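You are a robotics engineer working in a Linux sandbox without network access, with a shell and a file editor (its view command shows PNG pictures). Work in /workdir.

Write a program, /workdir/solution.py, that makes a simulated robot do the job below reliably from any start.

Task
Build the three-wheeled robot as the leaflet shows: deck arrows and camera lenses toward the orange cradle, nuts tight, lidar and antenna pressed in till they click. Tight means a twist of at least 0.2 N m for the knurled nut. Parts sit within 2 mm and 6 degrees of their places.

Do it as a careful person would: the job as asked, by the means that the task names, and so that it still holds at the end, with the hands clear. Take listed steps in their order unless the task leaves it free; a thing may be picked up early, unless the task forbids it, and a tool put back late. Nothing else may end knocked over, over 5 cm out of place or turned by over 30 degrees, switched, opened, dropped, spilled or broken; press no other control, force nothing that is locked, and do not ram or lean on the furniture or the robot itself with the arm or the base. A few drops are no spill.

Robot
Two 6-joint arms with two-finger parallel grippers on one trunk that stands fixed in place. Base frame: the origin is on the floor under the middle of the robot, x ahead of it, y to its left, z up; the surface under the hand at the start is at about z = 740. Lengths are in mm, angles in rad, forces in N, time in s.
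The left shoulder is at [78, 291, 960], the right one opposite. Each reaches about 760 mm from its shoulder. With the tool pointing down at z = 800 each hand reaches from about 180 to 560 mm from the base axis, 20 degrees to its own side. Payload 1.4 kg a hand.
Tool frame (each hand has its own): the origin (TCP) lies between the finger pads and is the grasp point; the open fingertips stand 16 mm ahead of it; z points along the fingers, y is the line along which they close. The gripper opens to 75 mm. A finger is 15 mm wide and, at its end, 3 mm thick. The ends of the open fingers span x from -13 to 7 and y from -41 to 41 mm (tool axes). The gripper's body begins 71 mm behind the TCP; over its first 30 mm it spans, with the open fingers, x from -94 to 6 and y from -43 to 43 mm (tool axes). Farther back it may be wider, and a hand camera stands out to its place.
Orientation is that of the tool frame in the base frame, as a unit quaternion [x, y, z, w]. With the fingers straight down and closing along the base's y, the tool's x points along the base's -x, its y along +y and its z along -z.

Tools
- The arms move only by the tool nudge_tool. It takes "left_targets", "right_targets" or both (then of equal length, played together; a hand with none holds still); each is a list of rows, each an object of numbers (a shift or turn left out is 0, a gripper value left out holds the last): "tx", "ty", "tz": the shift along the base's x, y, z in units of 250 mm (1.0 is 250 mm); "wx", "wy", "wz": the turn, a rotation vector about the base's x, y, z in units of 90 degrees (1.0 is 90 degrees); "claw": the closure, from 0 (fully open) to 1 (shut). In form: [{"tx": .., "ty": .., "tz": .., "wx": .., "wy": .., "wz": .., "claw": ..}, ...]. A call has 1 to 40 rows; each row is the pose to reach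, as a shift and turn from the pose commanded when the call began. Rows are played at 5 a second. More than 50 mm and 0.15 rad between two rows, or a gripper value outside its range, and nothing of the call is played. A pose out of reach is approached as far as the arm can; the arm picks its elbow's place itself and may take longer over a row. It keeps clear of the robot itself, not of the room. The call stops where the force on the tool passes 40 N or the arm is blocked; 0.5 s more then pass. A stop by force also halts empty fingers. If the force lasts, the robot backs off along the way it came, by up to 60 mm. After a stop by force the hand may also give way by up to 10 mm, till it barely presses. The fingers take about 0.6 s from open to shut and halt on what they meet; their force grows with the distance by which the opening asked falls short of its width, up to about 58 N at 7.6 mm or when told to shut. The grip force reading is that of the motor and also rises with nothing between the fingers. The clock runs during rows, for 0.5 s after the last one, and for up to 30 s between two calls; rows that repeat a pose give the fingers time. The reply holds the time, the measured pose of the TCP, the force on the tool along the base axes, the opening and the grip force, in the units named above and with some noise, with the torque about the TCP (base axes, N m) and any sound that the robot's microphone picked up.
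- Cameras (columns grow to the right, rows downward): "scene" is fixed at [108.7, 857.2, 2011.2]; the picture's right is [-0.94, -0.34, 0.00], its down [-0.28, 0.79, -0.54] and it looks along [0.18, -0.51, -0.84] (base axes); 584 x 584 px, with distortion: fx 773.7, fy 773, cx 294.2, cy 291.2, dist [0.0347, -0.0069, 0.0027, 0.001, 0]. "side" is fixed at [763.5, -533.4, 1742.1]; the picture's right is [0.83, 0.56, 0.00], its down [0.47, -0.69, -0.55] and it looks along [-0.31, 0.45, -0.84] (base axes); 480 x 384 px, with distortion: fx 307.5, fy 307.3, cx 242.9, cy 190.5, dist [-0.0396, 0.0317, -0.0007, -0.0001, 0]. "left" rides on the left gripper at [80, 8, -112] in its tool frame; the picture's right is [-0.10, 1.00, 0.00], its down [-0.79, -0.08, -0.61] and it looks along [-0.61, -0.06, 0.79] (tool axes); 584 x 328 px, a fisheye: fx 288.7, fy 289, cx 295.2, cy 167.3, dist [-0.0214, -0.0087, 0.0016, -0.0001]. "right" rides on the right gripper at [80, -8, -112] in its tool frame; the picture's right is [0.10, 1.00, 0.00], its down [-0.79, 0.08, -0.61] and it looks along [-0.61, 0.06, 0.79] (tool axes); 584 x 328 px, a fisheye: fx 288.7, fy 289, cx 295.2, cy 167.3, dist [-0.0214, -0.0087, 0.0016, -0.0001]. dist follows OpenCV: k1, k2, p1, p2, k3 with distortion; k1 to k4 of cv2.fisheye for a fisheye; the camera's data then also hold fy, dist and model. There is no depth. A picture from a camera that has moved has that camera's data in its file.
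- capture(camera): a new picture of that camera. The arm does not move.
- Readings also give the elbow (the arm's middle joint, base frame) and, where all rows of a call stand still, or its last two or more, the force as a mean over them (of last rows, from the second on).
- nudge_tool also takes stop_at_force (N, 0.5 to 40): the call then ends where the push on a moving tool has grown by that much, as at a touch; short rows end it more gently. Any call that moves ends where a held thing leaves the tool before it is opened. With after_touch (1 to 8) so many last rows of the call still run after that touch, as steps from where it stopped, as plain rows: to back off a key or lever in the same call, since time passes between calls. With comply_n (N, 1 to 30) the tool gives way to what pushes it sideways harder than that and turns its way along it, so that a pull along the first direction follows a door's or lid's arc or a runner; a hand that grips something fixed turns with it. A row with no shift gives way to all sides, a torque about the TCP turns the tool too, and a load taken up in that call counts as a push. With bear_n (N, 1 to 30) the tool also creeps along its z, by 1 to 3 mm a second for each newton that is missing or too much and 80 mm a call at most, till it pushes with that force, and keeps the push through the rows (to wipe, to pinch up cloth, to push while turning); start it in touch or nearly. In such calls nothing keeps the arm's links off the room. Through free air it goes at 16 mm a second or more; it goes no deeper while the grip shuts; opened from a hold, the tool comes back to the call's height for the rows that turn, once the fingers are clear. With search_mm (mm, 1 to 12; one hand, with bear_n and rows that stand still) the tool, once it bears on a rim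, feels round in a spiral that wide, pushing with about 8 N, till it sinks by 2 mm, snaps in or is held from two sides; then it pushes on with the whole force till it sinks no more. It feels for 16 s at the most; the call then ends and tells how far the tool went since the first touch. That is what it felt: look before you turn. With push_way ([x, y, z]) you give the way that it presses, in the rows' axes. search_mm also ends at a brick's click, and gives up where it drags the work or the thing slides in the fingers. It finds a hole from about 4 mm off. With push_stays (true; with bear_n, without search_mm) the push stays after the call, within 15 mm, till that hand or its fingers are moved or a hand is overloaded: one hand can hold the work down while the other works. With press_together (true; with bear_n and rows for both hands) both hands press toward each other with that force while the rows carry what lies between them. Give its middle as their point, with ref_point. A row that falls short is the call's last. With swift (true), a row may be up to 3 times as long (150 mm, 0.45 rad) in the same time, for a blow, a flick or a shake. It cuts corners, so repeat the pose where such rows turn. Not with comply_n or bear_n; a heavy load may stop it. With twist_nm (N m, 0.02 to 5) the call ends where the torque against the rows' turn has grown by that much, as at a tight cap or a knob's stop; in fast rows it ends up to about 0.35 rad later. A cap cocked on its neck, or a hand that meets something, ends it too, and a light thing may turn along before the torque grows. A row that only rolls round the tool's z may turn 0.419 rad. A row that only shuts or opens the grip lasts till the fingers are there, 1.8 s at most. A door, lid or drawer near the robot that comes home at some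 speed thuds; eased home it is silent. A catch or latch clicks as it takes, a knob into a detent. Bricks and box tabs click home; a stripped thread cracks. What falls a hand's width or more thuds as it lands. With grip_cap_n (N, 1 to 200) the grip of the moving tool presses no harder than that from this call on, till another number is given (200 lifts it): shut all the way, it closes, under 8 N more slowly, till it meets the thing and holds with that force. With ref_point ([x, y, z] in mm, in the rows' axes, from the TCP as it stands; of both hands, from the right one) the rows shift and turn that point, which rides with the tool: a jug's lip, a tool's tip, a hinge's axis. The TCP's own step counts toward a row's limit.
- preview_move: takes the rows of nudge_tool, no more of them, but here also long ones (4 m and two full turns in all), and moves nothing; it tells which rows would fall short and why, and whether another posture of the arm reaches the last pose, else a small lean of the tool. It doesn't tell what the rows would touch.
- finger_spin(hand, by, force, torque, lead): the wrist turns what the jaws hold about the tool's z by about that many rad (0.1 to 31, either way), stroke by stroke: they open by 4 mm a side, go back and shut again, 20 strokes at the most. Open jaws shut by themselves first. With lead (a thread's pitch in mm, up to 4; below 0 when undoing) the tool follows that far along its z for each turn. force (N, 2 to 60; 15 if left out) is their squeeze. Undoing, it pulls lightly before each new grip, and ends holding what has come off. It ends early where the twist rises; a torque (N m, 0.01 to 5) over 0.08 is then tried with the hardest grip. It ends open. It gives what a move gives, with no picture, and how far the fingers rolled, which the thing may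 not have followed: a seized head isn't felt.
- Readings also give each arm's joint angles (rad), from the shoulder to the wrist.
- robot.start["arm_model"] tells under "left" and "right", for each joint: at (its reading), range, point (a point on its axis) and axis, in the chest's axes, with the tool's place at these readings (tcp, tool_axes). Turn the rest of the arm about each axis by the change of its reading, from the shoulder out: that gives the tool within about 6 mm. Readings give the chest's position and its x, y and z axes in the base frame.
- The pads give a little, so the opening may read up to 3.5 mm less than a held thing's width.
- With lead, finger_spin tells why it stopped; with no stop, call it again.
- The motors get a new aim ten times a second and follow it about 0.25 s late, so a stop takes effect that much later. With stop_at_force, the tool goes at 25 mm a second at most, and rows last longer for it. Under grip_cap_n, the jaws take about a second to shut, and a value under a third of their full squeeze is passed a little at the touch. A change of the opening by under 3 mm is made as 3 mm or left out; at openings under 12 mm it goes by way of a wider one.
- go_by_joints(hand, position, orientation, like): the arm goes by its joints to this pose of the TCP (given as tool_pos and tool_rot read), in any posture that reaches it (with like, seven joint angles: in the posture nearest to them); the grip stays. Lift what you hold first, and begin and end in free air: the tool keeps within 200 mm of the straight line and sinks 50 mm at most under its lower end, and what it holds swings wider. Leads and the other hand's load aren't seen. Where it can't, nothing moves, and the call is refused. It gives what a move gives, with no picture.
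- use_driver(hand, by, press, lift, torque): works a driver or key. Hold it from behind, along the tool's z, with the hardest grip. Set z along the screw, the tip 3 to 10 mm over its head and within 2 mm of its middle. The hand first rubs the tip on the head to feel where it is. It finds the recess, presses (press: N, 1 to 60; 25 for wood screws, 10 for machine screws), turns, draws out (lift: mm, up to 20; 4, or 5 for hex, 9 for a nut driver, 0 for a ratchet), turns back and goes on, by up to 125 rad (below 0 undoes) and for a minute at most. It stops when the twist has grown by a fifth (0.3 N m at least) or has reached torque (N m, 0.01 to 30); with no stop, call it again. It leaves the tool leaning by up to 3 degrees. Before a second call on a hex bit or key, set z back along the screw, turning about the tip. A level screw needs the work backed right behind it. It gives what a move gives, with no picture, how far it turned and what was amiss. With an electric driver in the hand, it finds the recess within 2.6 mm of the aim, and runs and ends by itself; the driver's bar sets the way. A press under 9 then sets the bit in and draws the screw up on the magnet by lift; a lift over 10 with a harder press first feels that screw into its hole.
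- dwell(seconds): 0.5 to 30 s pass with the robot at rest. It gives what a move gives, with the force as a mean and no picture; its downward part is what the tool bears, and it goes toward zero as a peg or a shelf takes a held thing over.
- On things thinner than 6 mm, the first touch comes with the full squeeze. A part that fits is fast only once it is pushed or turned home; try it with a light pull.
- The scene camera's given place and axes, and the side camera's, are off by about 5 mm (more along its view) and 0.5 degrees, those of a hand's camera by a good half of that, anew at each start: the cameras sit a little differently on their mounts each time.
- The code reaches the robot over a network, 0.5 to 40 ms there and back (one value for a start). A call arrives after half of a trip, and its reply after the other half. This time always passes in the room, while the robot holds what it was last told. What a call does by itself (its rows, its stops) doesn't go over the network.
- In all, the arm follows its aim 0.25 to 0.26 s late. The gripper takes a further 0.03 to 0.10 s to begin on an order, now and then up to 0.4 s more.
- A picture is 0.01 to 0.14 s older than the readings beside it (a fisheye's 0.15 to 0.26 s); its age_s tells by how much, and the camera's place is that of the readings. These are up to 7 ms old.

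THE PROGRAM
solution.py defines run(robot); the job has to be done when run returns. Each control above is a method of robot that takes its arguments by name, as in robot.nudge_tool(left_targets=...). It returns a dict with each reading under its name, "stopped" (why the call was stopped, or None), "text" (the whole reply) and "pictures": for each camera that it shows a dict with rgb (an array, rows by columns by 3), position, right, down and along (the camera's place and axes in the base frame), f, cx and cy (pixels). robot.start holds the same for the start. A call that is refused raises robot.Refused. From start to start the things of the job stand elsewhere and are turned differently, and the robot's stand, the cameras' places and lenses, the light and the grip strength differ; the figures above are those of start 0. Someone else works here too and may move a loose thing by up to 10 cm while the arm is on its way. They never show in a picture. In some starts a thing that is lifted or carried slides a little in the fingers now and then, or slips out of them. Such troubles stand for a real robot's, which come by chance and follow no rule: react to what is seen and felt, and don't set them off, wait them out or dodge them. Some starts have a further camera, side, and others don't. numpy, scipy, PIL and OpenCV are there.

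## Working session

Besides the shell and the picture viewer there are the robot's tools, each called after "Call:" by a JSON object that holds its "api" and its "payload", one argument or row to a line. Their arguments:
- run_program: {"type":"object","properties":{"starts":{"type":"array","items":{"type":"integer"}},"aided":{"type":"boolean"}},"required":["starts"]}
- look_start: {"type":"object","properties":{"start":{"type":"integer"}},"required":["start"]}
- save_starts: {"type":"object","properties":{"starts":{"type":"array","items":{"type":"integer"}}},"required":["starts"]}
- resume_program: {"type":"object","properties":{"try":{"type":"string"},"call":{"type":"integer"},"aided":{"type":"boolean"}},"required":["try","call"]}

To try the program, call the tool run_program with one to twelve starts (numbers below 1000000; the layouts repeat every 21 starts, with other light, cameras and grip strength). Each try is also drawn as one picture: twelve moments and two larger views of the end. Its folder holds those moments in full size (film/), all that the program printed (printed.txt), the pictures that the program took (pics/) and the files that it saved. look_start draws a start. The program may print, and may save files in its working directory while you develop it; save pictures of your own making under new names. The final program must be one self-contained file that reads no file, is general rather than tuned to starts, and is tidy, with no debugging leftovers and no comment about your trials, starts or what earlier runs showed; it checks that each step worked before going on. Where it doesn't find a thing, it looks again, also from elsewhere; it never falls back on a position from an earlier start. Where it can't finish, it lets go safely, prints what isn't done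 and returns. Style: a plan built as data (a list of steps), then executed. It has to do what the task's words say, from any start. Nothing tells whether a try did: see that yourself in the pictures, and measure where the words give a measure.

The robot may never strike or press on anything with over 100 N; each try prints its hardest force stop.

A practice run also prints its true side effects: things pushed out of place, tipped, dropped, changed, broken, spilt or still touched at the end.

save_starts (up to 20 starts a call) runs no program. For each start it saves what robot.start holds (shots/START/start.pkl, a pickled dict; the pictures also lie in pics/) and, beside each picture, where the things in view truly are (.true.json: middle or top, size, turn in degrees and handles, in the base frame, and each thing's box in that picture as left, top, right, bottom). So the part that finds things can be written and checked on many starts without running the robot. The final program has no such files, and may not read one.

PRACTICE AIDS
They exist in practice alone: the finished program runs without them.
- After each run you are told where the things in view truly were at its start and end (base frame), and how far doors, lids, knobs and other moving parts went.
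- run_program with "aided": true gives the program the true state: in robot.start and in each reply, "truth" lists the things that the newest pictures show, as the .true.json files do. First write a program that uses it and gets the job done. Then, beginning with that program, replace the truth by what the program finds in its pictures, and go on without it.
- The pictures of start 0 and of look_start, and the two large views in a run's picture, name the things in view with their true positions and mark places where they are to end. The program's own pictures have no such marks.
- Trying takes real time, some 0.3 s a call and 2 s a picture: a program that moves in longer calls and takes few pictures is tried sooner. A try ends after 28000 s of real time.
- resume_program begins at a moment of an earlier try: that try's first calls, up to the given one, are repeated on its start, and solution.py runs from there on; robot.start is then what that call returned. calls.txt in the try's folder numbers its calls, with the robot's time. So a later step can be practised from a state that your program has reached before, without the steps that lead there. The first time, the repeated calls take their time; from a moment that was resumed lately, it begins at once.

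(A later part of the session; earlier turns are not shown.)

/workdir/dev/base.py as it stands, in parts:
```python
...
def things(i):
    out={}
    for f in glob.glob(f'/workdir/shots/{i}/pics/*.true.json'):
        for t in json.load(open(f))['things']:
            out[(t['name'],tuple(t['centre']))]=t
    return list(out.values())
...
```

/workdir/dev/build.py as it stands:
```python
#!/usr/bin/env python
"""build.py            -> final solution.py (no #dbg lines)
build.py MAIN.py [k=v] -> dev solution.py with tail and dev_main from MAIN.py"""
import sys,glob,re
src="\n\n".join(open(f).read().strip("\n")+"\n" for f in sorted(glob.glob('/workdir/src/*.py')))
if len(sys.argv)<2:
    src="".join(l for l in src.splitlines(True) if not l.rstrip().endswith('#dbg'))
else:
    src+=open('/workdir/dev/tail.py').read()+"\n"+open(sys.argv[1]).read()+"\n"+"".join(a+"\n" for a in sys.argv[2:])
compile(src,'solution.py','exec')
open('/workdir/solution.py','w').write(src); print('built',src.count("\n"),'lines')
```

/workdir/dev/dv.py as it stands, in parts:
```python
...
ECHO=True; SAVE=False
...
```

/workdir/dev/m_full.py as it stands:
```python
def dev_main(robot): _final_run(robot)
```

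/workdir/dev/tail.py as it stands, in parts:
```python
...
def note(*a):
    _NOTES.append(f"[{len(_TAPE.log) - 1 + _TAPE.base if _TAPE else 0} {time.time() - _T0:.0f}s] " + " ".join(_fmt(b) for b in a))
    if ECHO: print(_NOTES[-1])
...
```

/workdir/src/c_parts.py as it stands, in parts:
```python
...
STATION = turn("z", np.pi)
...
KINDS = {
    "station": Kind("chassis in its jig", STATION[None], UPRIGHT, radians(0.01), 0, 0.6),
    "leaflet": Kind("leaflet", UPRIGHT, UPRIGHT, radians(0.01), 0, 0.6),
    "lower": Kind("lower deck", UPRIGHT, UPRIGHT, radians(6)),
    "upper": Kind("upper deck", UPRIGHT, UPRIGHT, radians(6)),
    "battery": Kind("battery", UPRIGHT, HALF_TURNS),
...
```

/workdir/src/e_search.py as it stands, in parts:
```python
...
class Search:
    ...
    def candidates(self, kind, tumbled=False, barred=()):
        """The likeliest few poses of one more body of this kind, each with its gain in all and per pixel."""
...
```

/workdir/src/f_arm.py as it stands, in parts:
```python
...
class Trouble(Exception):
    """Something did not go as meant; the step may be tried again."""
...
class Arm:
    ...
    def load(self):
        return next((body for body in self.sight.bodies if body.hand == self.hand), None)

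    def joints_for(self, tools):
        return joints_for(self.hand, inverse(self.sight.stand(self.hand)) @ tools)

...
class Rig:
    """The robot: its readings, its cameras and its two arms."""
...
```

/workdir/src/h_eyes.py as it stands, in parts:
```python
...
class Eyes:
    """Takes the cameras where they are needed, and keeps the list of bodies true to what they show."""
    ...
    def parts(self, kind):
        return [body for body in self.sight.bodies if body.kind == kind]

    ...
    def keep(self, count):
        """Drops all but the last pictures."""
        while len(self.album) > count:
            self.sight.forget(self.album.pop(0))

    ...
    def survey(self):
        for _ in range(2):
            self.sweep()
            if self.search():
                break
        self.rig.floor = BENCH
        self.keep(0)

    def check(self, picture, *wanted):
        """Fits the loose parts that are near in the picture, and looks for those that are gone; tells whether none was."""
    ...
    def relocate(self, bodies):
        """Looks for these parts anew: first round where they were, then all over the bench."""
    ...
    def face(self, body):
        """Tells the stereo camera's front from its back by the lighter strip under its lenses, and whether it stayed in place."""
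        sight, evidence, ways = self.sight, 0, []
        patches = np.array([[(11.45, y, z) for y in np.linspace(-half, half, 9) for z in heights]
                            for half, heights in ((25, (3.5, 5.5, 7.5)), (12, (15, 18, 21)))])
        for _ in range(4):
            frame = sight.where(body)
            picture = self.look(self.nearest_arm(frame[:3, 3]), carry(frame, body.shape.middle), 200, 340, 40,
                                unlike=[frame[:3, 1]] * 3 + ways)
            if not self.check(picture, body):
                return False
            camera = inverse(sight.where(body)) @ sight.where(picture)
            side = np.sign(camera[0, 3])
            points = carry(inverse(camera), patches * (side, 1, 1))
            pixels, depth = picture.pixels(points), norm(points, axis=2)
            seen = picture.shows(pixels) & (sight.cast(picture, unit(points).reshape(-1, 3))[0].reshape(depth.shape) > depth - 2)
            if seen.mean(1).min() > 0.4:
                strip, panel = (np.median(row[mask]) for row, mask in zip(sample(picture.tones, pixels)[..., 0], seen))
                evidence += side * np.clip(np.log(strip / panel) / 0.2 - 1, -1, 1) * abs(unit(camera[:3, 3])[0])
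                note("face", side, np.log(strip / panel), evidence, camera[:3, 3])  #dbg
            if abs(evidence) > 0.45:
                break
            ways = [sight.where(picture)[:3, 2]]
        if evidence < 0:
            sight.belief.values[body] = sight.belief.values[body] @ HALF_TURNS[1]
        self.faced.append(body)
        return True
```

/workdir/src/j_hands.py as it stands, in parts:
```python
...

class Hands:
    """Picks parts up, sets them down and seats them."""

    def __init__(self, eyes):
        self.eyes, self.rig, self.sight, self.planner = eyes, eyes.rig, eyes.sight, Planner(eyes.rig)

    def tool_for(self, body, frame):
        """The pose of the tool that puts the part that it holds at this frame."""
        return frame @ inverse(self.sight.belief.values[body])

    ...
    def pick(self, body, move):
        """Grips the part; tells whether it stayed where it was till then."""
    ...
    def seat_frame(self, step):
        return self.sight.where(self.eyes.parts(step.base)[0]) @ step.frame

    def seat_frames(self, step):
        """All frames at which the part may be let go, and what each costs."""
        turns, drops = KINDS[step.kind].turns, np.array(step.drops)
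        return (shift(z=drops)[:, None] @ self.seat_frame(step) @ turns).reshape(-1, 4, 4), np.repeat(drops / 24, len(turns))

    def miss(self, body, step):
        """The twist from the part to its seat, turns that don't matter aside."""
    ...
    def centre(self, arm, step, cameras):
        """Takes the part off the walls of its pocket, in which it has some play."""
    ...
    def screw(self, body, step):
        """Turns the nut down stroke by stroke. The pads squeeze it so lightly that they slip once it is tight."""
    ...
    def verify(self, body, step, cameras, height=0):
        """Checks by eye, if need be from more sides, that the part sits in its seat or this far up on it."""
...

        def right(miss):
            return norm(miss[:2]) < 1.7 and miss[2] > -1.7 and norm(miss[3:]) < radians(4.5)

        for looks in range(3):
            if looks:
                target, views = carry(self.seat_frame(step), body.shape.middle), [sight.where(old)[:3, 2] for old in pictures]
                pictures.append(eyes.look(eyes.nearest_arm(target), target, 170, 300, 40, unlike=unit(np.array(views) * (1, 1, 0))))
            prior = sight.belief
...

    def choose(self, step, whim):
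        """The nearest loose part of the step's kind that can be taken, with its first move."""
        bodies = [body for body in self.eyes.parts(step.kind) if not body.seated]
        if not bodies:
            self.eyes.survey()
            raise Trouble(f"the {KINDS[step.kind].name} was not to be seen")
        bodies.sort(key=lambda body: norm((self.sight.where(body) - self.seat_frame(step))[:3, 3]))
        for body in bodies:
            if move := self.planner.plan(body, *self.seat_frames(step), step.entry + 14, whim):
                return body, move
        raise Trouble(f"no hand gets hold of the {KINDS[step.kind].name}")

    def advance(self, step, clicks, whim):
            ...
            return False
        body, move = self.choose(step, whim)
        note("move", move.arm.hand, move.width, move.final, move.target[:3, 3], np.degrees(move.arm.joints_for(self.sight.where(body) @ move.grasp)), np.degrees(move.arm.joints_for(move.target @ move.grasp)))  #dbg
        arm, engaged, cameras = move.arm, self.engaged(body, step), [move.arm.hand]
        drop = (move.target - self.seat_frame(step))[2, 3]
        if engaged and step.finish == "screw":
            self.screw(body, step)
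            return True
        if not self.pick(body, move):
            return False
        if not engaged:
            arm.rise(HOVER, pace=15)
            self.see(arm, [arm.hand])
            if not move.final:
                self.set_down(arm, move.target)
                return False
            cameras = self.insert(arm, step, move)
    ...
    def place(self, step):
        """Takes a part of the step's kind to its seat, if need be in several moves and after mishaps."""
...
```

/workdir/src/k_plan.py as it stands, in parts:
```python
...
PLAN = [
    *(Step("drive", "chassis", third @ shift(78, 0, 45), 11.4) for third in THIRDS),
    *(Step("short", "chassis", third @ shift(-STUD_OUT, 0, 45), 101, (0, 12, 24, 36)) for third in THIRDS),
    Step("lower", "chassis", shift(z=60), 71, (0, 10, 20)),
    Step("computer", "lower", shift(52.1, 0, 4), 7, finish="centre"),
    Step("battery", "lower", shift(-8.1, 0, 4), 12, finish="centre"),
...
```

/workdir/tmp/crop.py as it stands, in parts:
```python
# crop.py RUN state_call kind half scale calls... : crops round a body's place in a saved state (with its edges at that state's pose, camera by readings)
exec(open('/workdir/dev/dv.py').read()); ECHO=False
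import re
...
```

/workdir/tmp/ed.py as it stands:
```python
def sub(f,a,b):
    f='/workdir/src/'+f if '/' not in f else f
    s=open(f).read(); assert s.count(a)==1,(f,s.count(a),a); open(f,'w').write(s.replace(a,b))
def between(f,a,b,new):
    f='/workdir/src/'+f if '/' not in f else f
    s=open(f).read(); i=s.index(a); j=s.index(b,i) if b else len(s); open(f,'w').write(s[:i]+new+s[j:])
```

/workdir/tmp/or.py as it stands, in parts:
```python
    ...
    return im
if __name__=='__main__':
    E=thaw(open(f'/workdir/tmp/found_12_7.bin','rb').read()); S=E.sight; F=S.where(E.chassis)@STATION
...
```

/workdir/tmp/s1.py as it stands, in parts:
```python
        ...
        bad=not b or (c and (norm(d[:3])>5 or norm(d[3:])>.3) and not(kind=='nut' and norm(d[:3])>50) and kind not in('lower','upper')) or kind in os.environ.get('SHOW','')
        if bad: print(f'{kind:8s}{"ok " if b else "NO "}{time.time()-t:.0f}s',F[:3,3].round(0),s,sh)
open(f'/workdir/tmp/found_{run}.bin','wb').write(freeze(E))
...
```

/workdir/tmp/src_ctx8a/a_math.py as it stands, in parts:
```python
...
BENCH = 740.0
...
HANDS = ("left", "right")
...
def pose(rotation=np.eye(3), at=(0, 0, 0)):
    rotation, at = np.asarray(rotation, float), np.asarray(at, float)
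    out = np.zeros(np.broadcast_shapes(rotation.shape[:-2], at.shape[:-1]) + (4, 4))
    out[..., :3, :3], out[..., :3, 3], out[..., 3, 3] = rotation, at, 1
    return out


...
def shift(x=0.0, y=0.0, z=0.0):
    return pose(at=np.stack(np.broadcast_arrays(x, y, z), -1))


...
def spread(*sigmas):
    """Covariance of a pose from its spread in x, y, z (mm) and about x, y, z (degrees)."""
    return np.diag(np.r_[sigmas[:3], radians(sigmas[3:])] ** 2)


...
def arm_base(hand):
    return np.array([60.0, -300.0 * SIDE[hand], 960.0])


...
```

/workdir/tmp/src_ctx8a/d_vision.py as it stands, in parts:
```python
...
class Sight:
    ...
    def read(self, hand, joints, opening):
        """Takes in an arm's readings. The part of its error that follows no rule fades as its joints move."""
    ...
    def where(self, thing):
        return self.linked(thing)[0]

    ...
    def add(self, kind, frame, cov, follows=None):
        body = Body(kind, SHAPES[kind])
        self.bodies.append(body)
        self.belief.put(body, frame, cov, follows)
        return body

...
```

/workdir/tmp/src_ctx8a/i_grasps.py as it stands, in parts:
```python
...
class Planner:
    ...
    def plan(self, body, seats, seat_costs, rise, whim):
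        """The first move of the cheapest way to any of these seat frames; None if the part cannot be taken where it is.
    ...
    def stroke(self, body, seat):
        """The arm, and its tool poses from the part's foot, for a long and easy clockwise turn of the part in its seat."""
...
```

```bash
cd /workdir && python - <<'E'
exec(open('tmp/ed.py').read())
sub('j_hands.py','''        def right(miss):
            return norm(miss[:2]) < 1.7 and miss[2] > -1.7 and norm(miss[3:]) < radians(4.5)

''','')
sub('j_hands.py','''class Hands:
''','''def right(miss):
    """Whether a part that is this far from its seat counts as sitting in it."""
    return norm(miss[:2]) < 1.7 and miss[2] > -1.7 and norm(miss[3:]) < radians(4.5)


class Hands:
''')
between('j_hands.py','    def choose(self, step, whim):','        if not self.pick(body, move):','''    def candidates(self, step):
        """The loose parts of the step's kind, the nearest to the seat first."""
        bodies = [body for body in self.eyes.parts(step.kind) if not body.seated]
        if not bodies:
            self.eyes.survey()
            raise Trouble(f"the {KINDS[step.kind].name} was not to be seen")
        return sorted(bodies, key=lambda body: norm((self.sight.where(body) - self.seat_frame(step))[:3, 3]))

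    def choose(self, bodies, step, whim):
        """The first of these parts that can be taken, with its first move."""
        for body in bodies:
            if move := self.planner.plan(body, *self.seat_frames(step), step.entry + 14, whim):
                return body, move
        self.eyes.relocate(bodies)
        raise Trouble(f"no hand gets hold of the {KINDS[step.kind].name}")

    def advance(self, step, clicks, whim):
        """Makes the next move toward the step's end; tells whether that is reached."""
        self.eyes.keep(0)
        self.eyes.hints = {step.kind: shift(z=np.arange(0, step.entry + 3, 3)) @ self.seat_frame(step)}
        bodies = self.candidates(step)
        body, engaged = bodies[0], self.engaged(bodies[0], step)
        if step.kind == "stereo" and body not in self.eyes.faced:
            self.eyes.face(body)
            return False
        if engaged and step.finish == "screw":
            self.screw(body, step)
            return True
        if engaged and right(self.miss(body, step)) and (step.finish in ("rest", "centre") or self.rig.clicks > clicks):
            self.verify(body, step, [])
            return True
        body, move = self.choose(bodies[:1] if engaged else bodies, step, whim)
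        note("move", move.arm.hand, move.width, move.final, move.target[:3, 3], np.degrees(move.arm.joints_for(self.sight.where(body) @ move.grasp)), np.degrees(move.arm.joints_for(move.target @ move.grasp)))  #dbg
        arm, cameras, drop = move.arm, [move.arm.hand], (move.target - self.seat_frame(step))[2, 3]
''')
sub('h_eyes.py','''by the lighter strip under its lenses, and whether it stayed in place."""''','''by the lighter strip under its lenses."""''')
sub('h_eyes.py','''            if not self.check(picture, body):
                return False
            camera''','''            if not self.check(picture, body):
                return
            camera''')
sub('h_eyes.py','''        self.faced.append(body)
        return True
''','''        self.faced.append(body)
''')
E
cat > tmp/p1.py <<'E'
exec(open('/workdir/dev/dv.py').read()); ECHO=False
class R: pass
def world(lay):
    r=R(); r.start=load(lay); rig=Rig(r); S=rig.sight; rig.floor=BENCH; z=spread(*[.01]*6)
    for h in HANDS: S.belief.values[h,'base']=pose(at=arm_base(h))
    c=centre(lay); c=(round((c[0]-25)/50)*50+25,round((c[1]-30)/50)*50+30)
    S.station=shift(*c,BENCH); C=S.station@STATION; eyes=Eyes(rig); eyes.chassis=S.add('chassis',C,z); S.add('jig',C,z); S.add('racks',S.station,z); S.add('leaflet',shift(c[0]+215,c[1],BENCH),z)
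    for k,T in map(truthpose,things(lay)): S.add(k,T,z)
    S.add('antenna',S.station@shift(90,-391,14),z); S.add('lidar',shift(400,-680,BENCH),z); S.add('nut',shift(300,-680,BENCH),z)
    return eyes,C
if __name__=='__main__':
  H=None
  for lay in map(int,sys.argv[1:]):
    eyes,C=world(lay); rig=eyes.rig; S=rig.sight; t=time.time()
    if H is None: H=Hands(eyes)
    H.eyes,H.rig,H.sight=eyes,rig,S; P=H.planner; P.rig,P.sight=rig,S; out=[]; t=time.time()
    for step in PLAN:
        kind=step.kind; bodies=[b for b in eyes.parts(kind) if not b.seated]
        if not bodies: out.append(kind[:3]+':none'); S.add(kind,H.seat_frame(step),spread(*[.01]*6)).seated=True; continue
        body=H.candidates(step)[0]; s=''
        for hop in range(5):
            _NOTES.clear()
            try: m=P.plan(body,*H.seat_frames(step),step.entry+14,0)
            except Trouble: s+='NOWAY'+_NOTES[-1].split('pick')[1].replace(' ','_'); break
            if m is None: p=S.where(body); s+=f'NOPICK({p[0,3]:.0f},{p[1,3]:.0f},y{np.degrees(np.arctan2(p[1,0],p[0,0])):.0f})'; break
            s+=m.arm.hand[0].upper(); S.belief.values[body]=m.target
            if m.final: s+=f'{m.cost:.0f}'; break
        if step.finish=='screw':
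            S.belief.values[body]=H.seat_frame(step)
            try: s+=f's{len(P.stroke(body,H.seat_frame(step))[1])}'
            except Trouble: s+='NOSTROKE'
        out.append(kind[:2]+':'+s); S.belief.values[body]=H.seat_frame(step); body.seated=True
    print(lay,C[:2,3],f'{time.time()-t:.0f}s',' '.join(out),flush=True)
E
export OMP_NUM_THREADS=1; (python tmp/p1.py $(seq 0 10) > tmp/pa.txt 2>&1 &) ; python tmp/p1.py $(seq 11 20) > tmp/pb.txt 2>&1; sleep 20; cat tmp/pa.txt tmp/pb.txt
```

```text
0 [425. -20.] 38s dr:L1 dr:L2 dr:L1 sh:R1 sh:R0 sh:R1 lo:L4 co:L3 ba:L1 lo:R2 lo:R0 lo:R0 up:R2 nu:R2s11 nu:R2s15 nu:R2s15 an:R0 li:R0 st:R0
1 [525.  30.] 23s dr:L1 dr:LL3 dr:L5 sh:L1 sh:R1 sh:R1 lo:LL2 co:L4 ba:L1 lo:L1 lo:L0 lo:R0 up:R2 nu:L3s7 nu:R3s12 nu:R2s11 an:R1 li:R1 st:R1
2 [525. -20.] 24s dr:L1 dr:LL3 dr:L3 sh:L1 sh:L1 sh:R1 lo:L3 co:LR2 ba:L1 lo:R1 lo:R1 lo:R0 up:R2 nu:R3s7 nu:R2s11 nu:R2s11 an:R1 li:R1 st:R1
3 [475.  30.] 32s dr:R1 dr:LL2 dr:L1 sh:L1 sh:L1 sh:R1 lo:L1 co:L4 ba:LL1 lo:R1 lo:R0 lo:R0 up:R2 nu:L2s9 nu:R2s15 nu:R2s12 an:R0 li:R1 st:R1
4 [475. -70.] 37s dr:L1 dr:LL3 dr:L3 sh:L1 sh:R1 sh:R1 lo:L2 co:L4 ba:L1 lo:R0 lo:R0 lo:R3 up:R2 nu:R2s10 nu:R2s11 nu:R2s15 an:R0 li:R0 st:R0
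5 [525. -20.] 28s dr:L1 dr:LL3 dr:L5 sh:L1 sh:R1 sh:R1 lo:L4 co:L2 ba:LR1 lo:R1 lo:L0 lo:R0 up:R2 nu:R4s7 nu:R2s11 nu:R2s11 an:R1 li:R1 st:R1
6 [475.  30.] 31s dr:L1 dr:LL2 dr:L1 sh:L1 sh:L1 sh:L1 lo:L5 co:L3 ba:L1 lo:R1 lo:R0 lo:R0 up:R2 nu:L2s9 nu:R2s15 nu:R2s12 an:R0 li:R1 st:R2
7 [ 525. -120.] 23s dr:R1 dr:NOWAY_0.23_seat_0.63 dr:LR2 sh:R1 sh:R1 sh:R0 lo:LR3 co:L4 ba:R1 lo:R2 lo:R0 lo:R0 up:R2 nu:R2s9 nu:R2s11 nu:R2s15 an:R1 li:R0 st:R1
8 [475.  30.] 28s dr:L1 dr:L2 dr:L1 sh:L1 sh:R1 sh:R1 lo:L5 co:L2 ba:L1 lo:L0 lo:R0 lo:R0 up:R2 nu:L2s9 nu:R3s15 nu:R2s12 an:R0 li:R1 st:R1
9 [575.  30.] 21s dr:L1 dr:RR5 dr:L4 sh:L1 sh:R1 sh:R1 lo:L5 co:NOPICK(757,462,y102) ba:L5 lo:L1 lo:L0 lo:R0 up:R2 nu:NOPICK(736,122,y48)s4 nu:L3s10 nu:R2s9 an:R1 li:R1 st:R1
10 [525.  80.] 26s dr:LL1 dr:L3 dr:L1 sh:L1 sh:R1 sh:R1 lo:LL1 co:L4 ba:NOPICK(778,411,y-43) lo:L1 lo:L0 lo:NOPICK(610,-255,y-25) up:R2 nu:L2s8 nu:L2s12 nu:R2s11 an:R1 li:R1 st:R1
11 [425. -20.] 39s dr:L1 dr:LL2 dr:L1 sh:R1 sh:R1 sh:R1 lo:L1 co:L3 ba:L1 lo:R0 lo:R0 lo:R0 up:R2 nu:R2s11 nu:R2s15 nu:R2s15 an:R0 li:R0 st:R0
12 [375.  30.] 48s dr:NOPICK(203,144,y-86) dr:L1 dr:L1 sh:L1 sh:R1 sh:R5 lo:L4 co:L2 ba:L2 lo:R0 lo:R0 lo:R0 up:R2 nu:R2s15 nu:L2s15 nu:R2s15 an:R0 li:R0 st:R2
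13 [525.  80.] 24s dr:L1 dr:LL3 dr:L1 sh:L1 sh:R1 sh:R1 lo:L4 co:NOPICK(721,526,y-16) ba:L1 lo:L0 lo:L0 lo:R1 up:R2 nu:L2s8 nu:L3s12 nu:R2s11 an:R1 li:R1 st:NOPICK(780,-293,y-25)
14 [425. -20.] 38s dr:L1 dr:L3 dr:L1 sh:R1 sh:R0 sh:R1 lo:L1 co:L2 ba:L1 lo:R0 lo:R0 lo:R0 up:R2 nu:R3s11 nu:R2s15 nu:R2s15 an:R0 li:R0 st:R0
15 [525.  80.] 29s dr:LL1 dr:LL3 dr:L1 sh:L1 sh:L0 sh:R1 lo:L1 co:L2 ba:L1 lo:R1 lo:R1 lo:R0 up:R2 nu:L2s8 nu:L2s12 nu:R2s11 an:R1 li:R1 st:R2
16 [425. -20.] 40s dr:L1 dr:L2 dr:L1 sh:R1 sh:R1 sh:R1 lo:L1 co:L3 ba:L1 lo:R0 lo:R0 lo:R0 up:R2 nu:R2s11 nu:R2s15 nu:R2s15 an:R0 li:R0 st:RR0
17 [425.  80.] 37s dr:L1 dr:LL1 dr:L1 sh:L1 sh:R1 sh:R1 lo:L1 co:L2 ba:L4 lo:L0 lo:L0 lo:L3 up:R2 nu:R2s15 nu:R2s15 nu:R2s15 an:R0 li:R1 st:R1
18 [475. -70.] 30s dr:L1 dr:R3 dr:LL3 sh:R1 sh:R1 sh:R1 lo:L5 co:NOPICK(786,257,y59) ba:L1 lo:R0 lo:R0 lo:R0 up:R2 nu:R3s10 nu:R2s11 nu:R2s15 an:R0 li:R0 st:R0
19 [425.  80.] 40s dr:L1 dr:LL1 dr:L1 sh:L1 sh:L1 sh:R1 lo:L1 co:LL2 ba:L1 lo:R0 lo:L0 lo:R0 up:R2 nu:L2s15 nu:R2s15 nu:R2s15 an:R0 li:R1 st:R2
20 [575.  30.] 21s dr:R1 dr:LR6 dr:L4 sh:L1 sh:L1 sh:R1 lo:L5 co:LL3 ba:LL5 lo:L1 lo:L0 lo:R0 up:R2 nu:R3s4 nu:R3s10 nu:R2s9 an:R1 li:R1 st:R1
```

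```bash
cd /workdir && python dev/build.py dev/m_full.py && cp -r src tmp/src_ctx8b
```

```text
built 2538 lines
```

Call:
{"api": "run_program", "payload": {
  "starts": [16],
  "aided": true
}}

```text
start 16: the program ran to its end; ended at 4514 s after 2815 calls; force stops 0; side effects: none; picture: runs/029_start16/film.png
truly, at the start (base frame, mm): drive unit middle [510.0, 486.0, 761.0], turned 10.0 degrees; drive unit middle [241.0, 285.0, 761.0], turned -106.0 degrees; drive unit middle [317.0, 480.0, 761.0], turned 38.0 degrees; short spacer middle [233.0, 98.0, 755.0], turned 124.0 degrees; short spacer middle [547.0, -105.0, 755.0], turned 46.0 degrees; short spacer middle [613.0, -149.0, 755.0], turned 171.0 degrees; long spacer middle [249.0, -36.0, 765.0], turned 161.0 degrees; long spacer middle [593.0, -352.0, 765.0], turned -41.0 degrees; long spacer middle [383.0, -482.0, 765.0], turned 106.0 degrees; lower deck middle [470.0, 215.0, 760.0], turned -90.0 degrees; upper deck middle [470.0, -255.0, 761.0], turned -90.0 degrees; robot battery middle [468.0, 404.0, 755.0], turned 163.0 degrees; robot computer middle [645.0, 280.0, 751.0], turned -142.0 degrees; stereo camera middle [318.0, -355.0, 754.0], turned 26.0 degrees; knurled nut middle [348.0, -424.0, 748.0], turned 157.0 degrees; knurled nut middle [257.0, -498.0, 748.0], turned -169.0 degrees
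truly, at the end (base frame, mm): drive unit middle [462.0, 42.0, 785.0], turned 60.0 degrees; drive unit middle [353.0, -20.0, 785.0], turned 180.0 degrees; drive unit middle [462.0, -84.0, 785.0], turned -61.0 degrees; short spacer middle [393.0, 36.0, 785.0], turned 72.0 degrees; short spacer middle [393.0, -78.0, 785.0], turned -168.0 degrees; long spacer middle [491.0, -21.0, 829.0], turned 77.0 degrees; long spacer middle [393.0, 36.0, 829.0], turned -22.0 degrees; long spacer middle [393.0, -78.0, 829.0], turned -44.0 degrees; lower deck middle [426.0, -21.0, 809.0], turned -90.0 degrees; upper deck middle [425.0, -21.0, 863.0], turned -90.0 degrees; robot battery middle [435.0, -21.0, 819.0], turned 90.0 degrees; robot computer middle [374.0, -20.0, 815.0], turned 90.0 degrees; stereo camera middle [318.0, -355.0, 754.0], turned 26.0 degrees; knurled nut middle [327.0, -594.0, 748.0], turned -130.0 degrees; knurled nut middle [241.0, -55.0, 748.0], turned 95.0 degrees; knurled nut middle [492.0, -21.0, 867.0], turned -74.0 degrees
Trying again: the left arm does not reach that far.
Trying again: the battery does not sit right.
Trying again: the battery does not sit right.
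Trying again: the battery does not sit right.
Trying again: the right arm was stopped: right hand out of reach, approached as far as the arm can.
Trying again: the nut does not go into its seat.
Trying again: the nut does not go into its seat.
Trying again: the nut does not go into its seat.
Trying again: the nut does not go into its seat.
Trying again: the nut does not go into its seat.
Trying again: the nut does not go into its seat.
Trying again: the nut does not go into its seat.
Trying again: the nut does not go into its seat.
Trying again: the nut does not go into its seat.
Trying again: the nut does not go into its seat.
Trying again: the nut does not go into its seat.
Trying again: the nut does not go into its seat.
Trying again: the nut does not go into its seat.
Trying again: the nut does not go into its seat.
Giving up: the nut could not be fitted.
Not fitted: nut, nut, nut, antenna, lidar, stereo camera
calls 2815 pics 606 real 17269s in calls 16767s
```

```bash
cd /workdir && W=170 ./n 029 "rub\| see\|checkpoint\|gripped\|pick miss\|plan " | sed -n 1,125p
```

```text
/workdir/runs/029_start16
[61 124s] === STEP 0 drive
[61 124s] move left 35.10 True [345.3 -20.28 785.01] [ 15.78 22.15 138.71 35.91 10.81 -55.87] [-42.87 56.84 62.76 66.17 5.55 -42.3 ]
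[82 182s] approach [-1.34 -0.08 5.2 3. 3.75 -0.1 ] lean [ 2.96 3.81 -0. ]
[85 189s] down [ -0.81 -0.35 -10.85 0.29 0.13 -0.02] 0.55 to 0.00
[91 196s] verify 0.63 [ 0.34 -0.48 0.31 -0.88 -0.49 -0.01] 0.62 [ 0.35 -0.53 0.37 -1.13 -0.51 0.04]
[91 197s] === STEP 1 drive
[91 197s] move left 51.20 True [462.07 -88.3 785. ] [ 22.42 43.71 103.68 -8.69 5.72 10.54] [-43.96 65.05 50.7 35.4 8.51 13.96]
[113 241s] TROUBLE the left arm does not reach that far
[123 272s] set down [-3.49 -1.68 -0.54 -0.34 0.53 0.13]
[128 277s] move left 51.20 True [462.24 -87.87 785. ] [ 32.26 21.73 156.31 -46.25 -6.26 -1.82] [-43.19 57.07 68.86 17.9 10.62 13.29]
[152 327s] approach [-1.8 -1.59 5.6 1.78 4.58 -0.19] lean [ 1.84 4.46 -0. ]
[162 353s] down [ -0.15 -0.51 -10.63 -0.03 0.48 -0.06] 0.77 to 0.00
[168 360s] verify 0.62 [-0.56 0.46 0.33 0.58 0. 1.03] 0.62 [-0.59 0.49 0.37 0.59 0.03 1.11]
[168 361s] === STEP 2 drive
[168 361s] move left 35.10 True [462.39 47.68 785. ] [ 22.37 51.46 78.02 40.66 -11.79 -5.62] [-27.33 54.25 66.78 59.31 0.42 -87.4 ]
[189 409s] approach [-3.09 -0.38 6.05 4.92 0.79 0.04] lean [ 4.78 0.65 -0. ]
[200 433s] down [ 0.7 1.08 -11.84 -0.28 -0.16 -0.03] -0.44 to 0.00
[206 439s] verify 0.70 [ 0.28 -0.52 0.43 -0.1 0.19 -0.55] 0.69 [ 0.24 -0.53 0.52 0.07 0.33 -0.49]
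[206 439s] === STEP 3 short
[206 441s] move left 14 True [489.49 -19.73 784.99] [-32.39 73.49 48.88 19.08 39.01 37.43] [-35.18 41.25 109.27 -22.42 7.97 5.53]
[233 477s] approach [-1.89 -1.55 1.78 -2.45 -4.22 0. ] lean [-2.38 -4.14 0. ]
[240 495s] down [ 1.93 -0.47 -101.79 -0.64 -0.36 0. ] -0.79 to 0.00
[246 501s] verify 0.67 [ 0.05 -0.01 0.12 -1.05 -0.24 0. ] 0.68 [-0.09 -0.22 0.46 -1.78 -0.01 0. ]
[246 502s] === STEP 4 short
[246 505s] move right 14 True [391.09 37.03 785.03] [ 55.86 60.39 70.02 57.18 -15.94 63.19] [ 34.94 53.16 76.87 49.77 -15.75 95.56]
[270 554s] approach [-1.41 1. 3.65 3.33 -3.53 -0. ] lean [ 3.35 -3.4 -0. ]
[278 580s] down [ 1.42 2.4 -100.64 -0.1 0.04 0. ] 0.36 to 0.00
[284 588s] verify 0.82 [-0.01 -0.02 0.02 0.08 -0. -0. ] 0.82 [-0.02 -0. 0.06 0.26 -0.07 -0. ]
[284 589s] === STEP 5 short
[284 592s] move right 14 True [390.08 -77.61 785.02] [ 3.01 81.12 35.65 58.26 -29.8 103.16] [ 16.05 41.68 106.27 32.55 -30.34 91.9 ]
[309 647s] approach [-2.46 0.08 2.74 2.35 -4.19 -0. ] lean [ 2.33 -4.17 -0. ]
[316 681s] down [ 0.98 -0.13 -100.88 0.42 -0.15 -0. ] 0.12 to 0.00
[322 689s] verify 0.87 [-0.53 -0.24 0.19 0.24 -0.02 -0. ] 0.87 [-0.61 -0.45 0.08 0.41 -0.03 -0. ]
[322 690s] === STEP 6 lower
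[322 690s] move left 42.40 True [423.78 -21.36 799.99] [-8.72 43.76 92.08 41.25 22.38 80.87] [-38.93 47.87 72.82 45. 17.9 48.96]
[344 739s] approach [-2.34 -0.09 3.6 -0.01 1.21 -0.26] lean [ 0. 1.16 -0. ]
[350 764s] down [ 0.66 -1.1 -71.25 -0.08 0.31 0.45] -0.25 to 0.00
[356 775s] verify 0.75 [ 0.05 0.12 -0.47 -0.29 -0.2 -0.64] 0.75 [ 0.05 0.1 -0.51 -0.21 -0.19 -0.71]
[356 775s] === STEP 7 computer
[356 776s] move left 33.00 True [371.83 -21.86 804.71] [ -5.58 71.64 42.63 43.75 -19.13 -39.33] [-41.63 33.16 97.9 28.27 22.23 43.57]
[382 831s] approach [-0.87 -0.53 5.56 1.6 2.76 0.08] lean [ 1.64 2.79 -0. ]
[386 853s] down [-0.75 -0.03 -6.11 -0.1 0.25 0.31] 0.89 to 0.00
[389 861s] centre [-0. -0.98 -0.39 0.26 0.19 -0.33]
[395 873s] verify 0.72 [-0.51 -1.06 0.33 -0.8 1.51 -0.52] 0.72 [-0.63 -1.12 0.33 -0.9 1.84 -0.66]
[395 874s] === STEP 8 battery
[395 874s] move left 35.30 True [431.95 -21.26 804.46] [14.14 40.61 97.89 29.36 7.85 30.73] [-40.99 52.46 59.82 58.24 11.7 47.65]
[417 916s] approach [-2.25 -0.28 5.1 1.4 2.99 -0.16] lean [ 1.44 2.94 -0. ]
[425 967s] down [ 0.31 0.53 -8.83 -0.13 -0.4 -0.01] 3.17 to 0.00
[429 983s] centre [-0.42 -0.64 -2.7 0.04 0.1 0.01]
[435 1001s] verify 0.75 [-0.52 -0.44 -2.56 0.13 0.07 -0.07] 0.77 [-0.68 -0.57 -2.79 0.08 0.43 -0.12]
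[439 1008s] verify 0.72 [-0.55 -0.49 -2.58 -0.02 0.2 -0.05] 0.74 [-0.65 -0.57 -2.73 -0.1 0.47 -0.06]
[442 1014s] verify 0.72 [-0.56 -0.49 -2.63 -0.08 0.11 -0.07] 0.73 [-0.64 -0.6 -2.76 -0.19 0.3 -0.06]
[442 1014s] TROUBLE the battery does not sit right
[443 1017s] move right 35.30 True [432.24 -21.01 804.52] [ 38.62 51.81 62.12 62.33 -6.93 -51.29] [ 38.6 52.18 62.08 62.34 -6.97 -51.25]
[456 1041s] down [ 0.64 -0.4 -9.83 0.28 -0.42 0.11] 2.17 to 0.00
[458 1047s] centre [-0.76 0.17 -3.78 -1.03 0.21 0.02]
[463 1061s] verify 0.80 [-0.31 -0.53 -2.44 -0.93 -0.61 -0.08] 0.83 [-0.57 0.97 -4.5 -0.2 -0.29 -0.09]
[466 1065s] verify 0.76 [-0.56 -0.45 -2.58 -0.88 0.02 -0.09] 0.77 [-0.56 -0.43 -2.81 -0.98 0.11 -0.19]
[469 1072s] verify 0.73 [-0.57 -0.43 -2.52 -0.74 0.1 -0.09] 0.74 [-0.54 -0.46 -2.66 -0.85 0.13 -0.16]
[469 1072s] TROUBLE the battery does not sit right
[470 1075s] move left 35.30 True [432.16 -20.99 804.6 ] [-38.98 47.07 69.59 49.55 17.13 48.57] [-38.74 46.73 70.93 48.17 17.94 48.78]
[480 1095s] down [ 0.54 1.24 -9.66 0.17 -0.3 0.13] 2.34 to 0.00
[482 1100s] centre [-0.74 -1.36 -2.88 0.08 -0.06 0.22]
[483 1106s] centred [ 0.41 0.08 -2.86 0.16 -0.08 0.56]
[488 1113s] verify 0.83 [-0.47 -0.23 -2.2 0.19 -0.49 0.2 ] 0.85 [-0.73 -1.6 -3.52 -0.27 -0.12 0.22]
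[492 1123s] verify 0.76 [-0.66 -0.27 -2.26 0.23 0.05 0.23] 0.77 [-0.74 -0.35 -2.41 0.2 0.26 0.22]
[495 1127s] verify 0.74 [-0.65 -0.19 -2.26 0.23 0.1 0.25] 0.75 [-0.63 -0.22 -2.37 0.22 0.11 0.27]
[495 1127s] TROUBLE the battery does not sit right
[496 1130s] move left 35.30 True [431.98 -20.83 804.45] [-38.63 46.53 70.81 48.48 18.11 49.2 ] [-38.75 46.79 70.86 48.28 17.91 48.82]
[506 1148s] down [ 0.3 -0.51 -10.4 -0.16 0.09 -0.3 ] 1.60 to 0.00
[508 1152s] centre [-0.78 -1.39 -2.76 -0.04 -0.11 0.16]
[510 1162s] centred [-0.6 -0.23 -0.39 0.2 0.05 0.26]
[515 1170s] verify 0.84 [-0.64 -0.46 -0.54 0.12 -0.53 0.07] 0.85 [-0.74 -0.98 -0.98 -0.07 -0.41 0.05]
[515 1170s] === STEP 9 long
[515 1175s] move right 14 True [489.91 -21.56 828.9 ] [ 53.21 22.5 133.63 3.07 -7. -13.19] [34.97 54.13 60.82 51.47 16.35 48.13]
[539 1218s] approach [-1.53 0.38 5.47 2.75 -4.42 -0. ] lean [ 2.37 -4.14 -0. ]
[544 1239s] down [ 0.43 0.97 -67.03 0.21 -0.17 -0. ] -0.03 to 0.00
[550 1247s] verify 0.79 [-0.05 -0.38 0.53 0.34 0.84 -0. ] 0.80 [ 0.02 -0.37 0.5 0.35 0.95 -0. ]
[550 1248s] === STEP 10 long
[550 1258s] move right 14 True [391.25 35.94 829. ] [-5.55 69.61 45.84 51.26 1.4 4.64] [45.54 47.95 70.64 51.9 9.68 44.84]
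[573 1306s] approach [-2.29 0.88 1.78 3.39 -3.34 -0. ] lean [ 3.37 -3.38 -0. ]
[577 1336s] down [ -0.38 -0.43 -66.21 0.18 -0.3 -0. ] 0.79 to 0.00
[583 1347s] verify 0.74 [ 0.71 -0.01 0.19 -0.01 0.32 0. ] 0.74 [ 0.71 0.01 -0.15 -0.01 0.7 0. ]
[583 1348s] === STEP 11 long
[583 1357s] move right 14 True [391.23 -78.64 828.96] [-35.96 47.89 90.02 48.43 -3.44 39.95] [ 43.24 34.77 96.16 49.98 6.56 -91.69]
[603 1404s] approach [-3.13 -1.78 2.56 2.16 -3.99 -0. ] lean [ 2.38 -4.14 -0. ]
[615 1481s] down [ 0.91 -1.15 -65.62 0.11 -0.49 -0. ] 1.38 to 0.00
[620 1494s] verify 0.54 [-0.4 0.52 -0.03 -1. -1.1 0. ] 0.54 [-1.13 1.17 -3.92 -1.2 -1.41 0. ]
[620 1495s] === STEP 12 upper
[620 1495s] move right 37.00 True [424.7 -21.5 853.94] [ 5.83 36. 110.11 13.3 -3.39 -8.36] [38.39 35.28 84.25 40.92 8.03 22.24]
[641 1552s] approach [-1.7 0.74 2.81 0.12 1.1 0.23] lean [ 0. 1.16 -0. ]
[644 1579s] down [ -0.34 0.43 -16.05 0.28 0.02 0.14] 0.95 to 0.00
[650 1594s] verify 0.80 [-0.15 0.72 -0.7 0.02 -0.19 -0.03] 0.81 [-0.13 0.73 -0.76 0.02 -0.17 -0.04]
[650 1595s] === STEP 13 nut
[650 1595s] move right 26.20 True [489.6 -21.87 864.58] [ 7.18 22.65 136.77 26.14 -28.5 -98.76] [36.91 46.51 63.87 51.35 22.48 48.26]
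[672 1652s] approach [-1.51 0.39 0.6 1.96 -3.13 -0. ] lean [ 1.91 -3.31 -0. ]
[682 1705s] verify 0.87 [-0.38 -0. 0.54 0.05 0.58 0. ] 0.88 [-0.46 0.06 0.59 0.13 0.69 0. ]
[692 1755s] turned 0 10 -0.08 M (0.08 0.10 0.07) F (1.20 0.20 3.80) 25.70 11.10 lag [ 0.42 0.52 0.93 -0.25 0.67 1.24] off [-1.8 0.59 0.97]
[694 1794s] turned 1 10 0.02 M (-0.01 0.08 0.09) F (-6.50 -5.80 -0.10) 25.70 12.00 lag [ 0.42 1.25 -0.8 1.18 0.9 2.26] off [-0.74 0.73 2.05]
[696 1836s] turned 2 10 -0.02 M (0.01 0.12 0.06) F (-6.30 -5.10 0.80) 26.10 13.90 lag [ 0.32 1.32 -0.72 0.91 1.29 2.06] off [0.8 0.51 0.53]
[699 1860s] height 5.04
[700 1884s] turned 3 10 0.00 M (0.05 0.09 0.07) F (-4.90 -5.80 -0.60) 25.70 9.30 lag [ 0.48 0.53 1.02 -0.15 0.96 2.14] off [-1.85 0.77 1.4 ]
[702 1930s] turned 4 10 0.00 M (-0.03 0.10 0.07) F (-5.70 -6.00 -0.20) 26.50 14.50 lag [ 0.33 0.29 1.11 -0.21 1.56 2.14] off [1.82 0.95 1.06]
[704 1968s] turned 5 10 0.02 M (0.04 0.04 0.09) F (-6.70 -5.60 0.00) 26.10 9.50 lag [ 0.43 1.35 -1.07 1.29 1.29 2.14] off [0.58 0.6 2.12]
[707 1988s] height 3.81
[708 2015s] turned 6 10 0.03 M (0.04 0.15 0.10) F (-6.90 -7.40 -0.40) 26.10 13.50 lag [ 0.36 2.19 -2.45 1.91 1.48 1.63] off [1.58 0.38 1.1 ]
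[710 2061s] turned 7 10 -0.01 M (0.02 0.15 0.06) F (3.60 2.40 4.30) 25.70 14.30 lag [ 0.42 0.15 1.51 -0.61 0.49 1.11] off [-2.11 0.67 1.73]
[712 2106s] turned 8 10 0.00 M (-0.01 0.12 0.07) F (-5.50 -6.60 1.10) 26.50 15.00 lag [ 0.3 1.4 -1.16 1.27 1.3 2.26] off [1.64 0.46 1.54]
[715 2130s] height 2.61
[716 2153s] turned 9 10 0.02 M (0.01 0.09 0.09) F (-5.60 -7.80 0.60) 25.70 14.20 lag [ 0.53 1.6 -1.2 1.34 0.99 2.13] off [-1.48 0.52 1.78]
[718 2186s] turned 10 10 -0.03 M (0.00 0.11 0.04) F (-5.30 -4.30 0.10) 26.50 14.80 lag [ 0.17 1.14 -0.66 0.81 1.27 1.94] off [2.62 0.47 0.97]
[720 2221s] turned 11 10 0.01 M (0.00 0.08 0.08) F (-7.10 -5.60 -0.30) 26.10 16.00 lag [ 0.28 1.37 -0.83 0.94 1.45 2.05] off [1.59 0.49 0.31]
[723 2237s] height 1.51
[724 2257s] turned 12 10 0.04 M (0.05 0.10 0.11) F (-6.80 -6.50 0.40) 25.70 9.80 lag [ 0.42 1.53 -1.09 1.14 1.48 2.06] off [0.9 0.38 1.13]
[726 2304s] turned 13 10 0.03 M (-0.04 0.12 0.10) F (-6.90 -7.00 -0.20) 26.50 14.80 lag [ 0.34 1.83 -1.8 1.69 1.19 2.31] off [0.53 0.28 0.99]
[728 2348s] creep 9 0.30 M (-0.02 0.04 0.06)
[729 2359s] turned 14 10 -0.03 M (0.02 0.09 0.05) F (-5.40 -5.50 -0.20) 25.70 9.00 lag [ 0.37 1.61 -1.19 1.44 1.17 2.77] off [-0.22 0.69 0.5 ]
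[732 2382s] height 0.25
[733 2393s] creep 1 0.21 M (0.02 -0.05 0.06)
[734 2401s] creep 2 0.17 M (0.09 0.04 0.05)
[735 2411s] creep 3 0.13 M (-0.03 -0.02 0.07)
[736 2421s] creep 4 0.09 M (0.01 -0.03 0.08)
[737 2429s] creep 5 0.05 M (-0.04 0.01 0.06)
[738 2438s] creep 6 0.00 M (0.09 -0.05 0.04)
```

```bash
cd /workdir; ls; ls src dev tmp | head -150; wc -l src/*.py
```

```text
dev
n
pics
runs
shots
solution.py
src
start0
tmp
dev:
base.py
batch.py
build.py
bview.py
devvis.py
dims.json
dims.py
dv.py
explore2.py
explore_lib.py
fingers.py
m_full.py
m_main.py
m_survey.py
m_x1.py
m_x2.py
m_x3.py
mk008.py
seq.py
tail.py

src:
a_math.py
b_shapes.py
c_parts.py
d_vision.py
e_search.py
f_arm.py
g_space.py
h_eyes.py
i_grasps.py
j_hands.py
k_plan.py

tmp:
a.png
an1.py
an2.py
b.png
ba.py
ba005.pkl
ba2.py
batch.pkl
c1.py
c2.py
c3.py
col.pkl
col.py
col2.py
col3.npy
col3.py
col4.py
col5.py
crop.py
e1.py
e2.py
e3.py
e4.py
e5.py
ed.py
f1.py
fixedcams.pkl
follow_15.pkl
follow_16.pkl
follow_18.pkl
follow_20.pkl
follow_21.pkl
follow_22.pkl
found_11_2.bin
found_12_10.bin
found_12_12.bin
found_12_13.bin
found_12_5.bin
found_12_7.bin
fr.pkl
fr.py
fr2.py
fr3.py
fr4.py
g.py
guard.py
j.py
j2.py
j3.py
jm.py
jm2.py
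jm3.py
k.py
lags.py
lf.py
lf2.py
m0.png
m1.png
m2.png
m3.png
match005.pkl
med.py
med2.py
med3.py
mm.py
mont.py
mounts.pkl
n1.py
o.py
o1.txt
o2.py
o2.txt
o3.py
o4.py
o5.py
o_11_2.txt
o_12_10.txt
o_12_12.txt
o_12_13.txt
o_12_5.txt
o_12_7.txt
or.py
ovl.py
p1.py
p2.py
pa.txt
pb.txt
pf.py
pics.py
r1.py
r2.py
r3.py
r4.py
r5.py
r6.py
r7.py
res.py
rp.py
rp2.py
rubs.py
s1.py
s1all.sh
seq.pkl
sh.py
sharp.py
show.py
src_ctx6a
src_ctx7a
src_ctx8a
src_ctx8b
st.py
t.py
t0.py
t1.py
   153 src/a_math.py
   135 src/b_shapes.py
   176 src/c_parts.py
   500 src/d_vision.py
   223 src/e_search.py
   248 src/f_arm.py
   149 src/g_space.py
   168 src/h_eyes.py
   187 src/i_grasps.py
   489 src/j_hands.py
    36 src/k_plan.py
  2464 total
```

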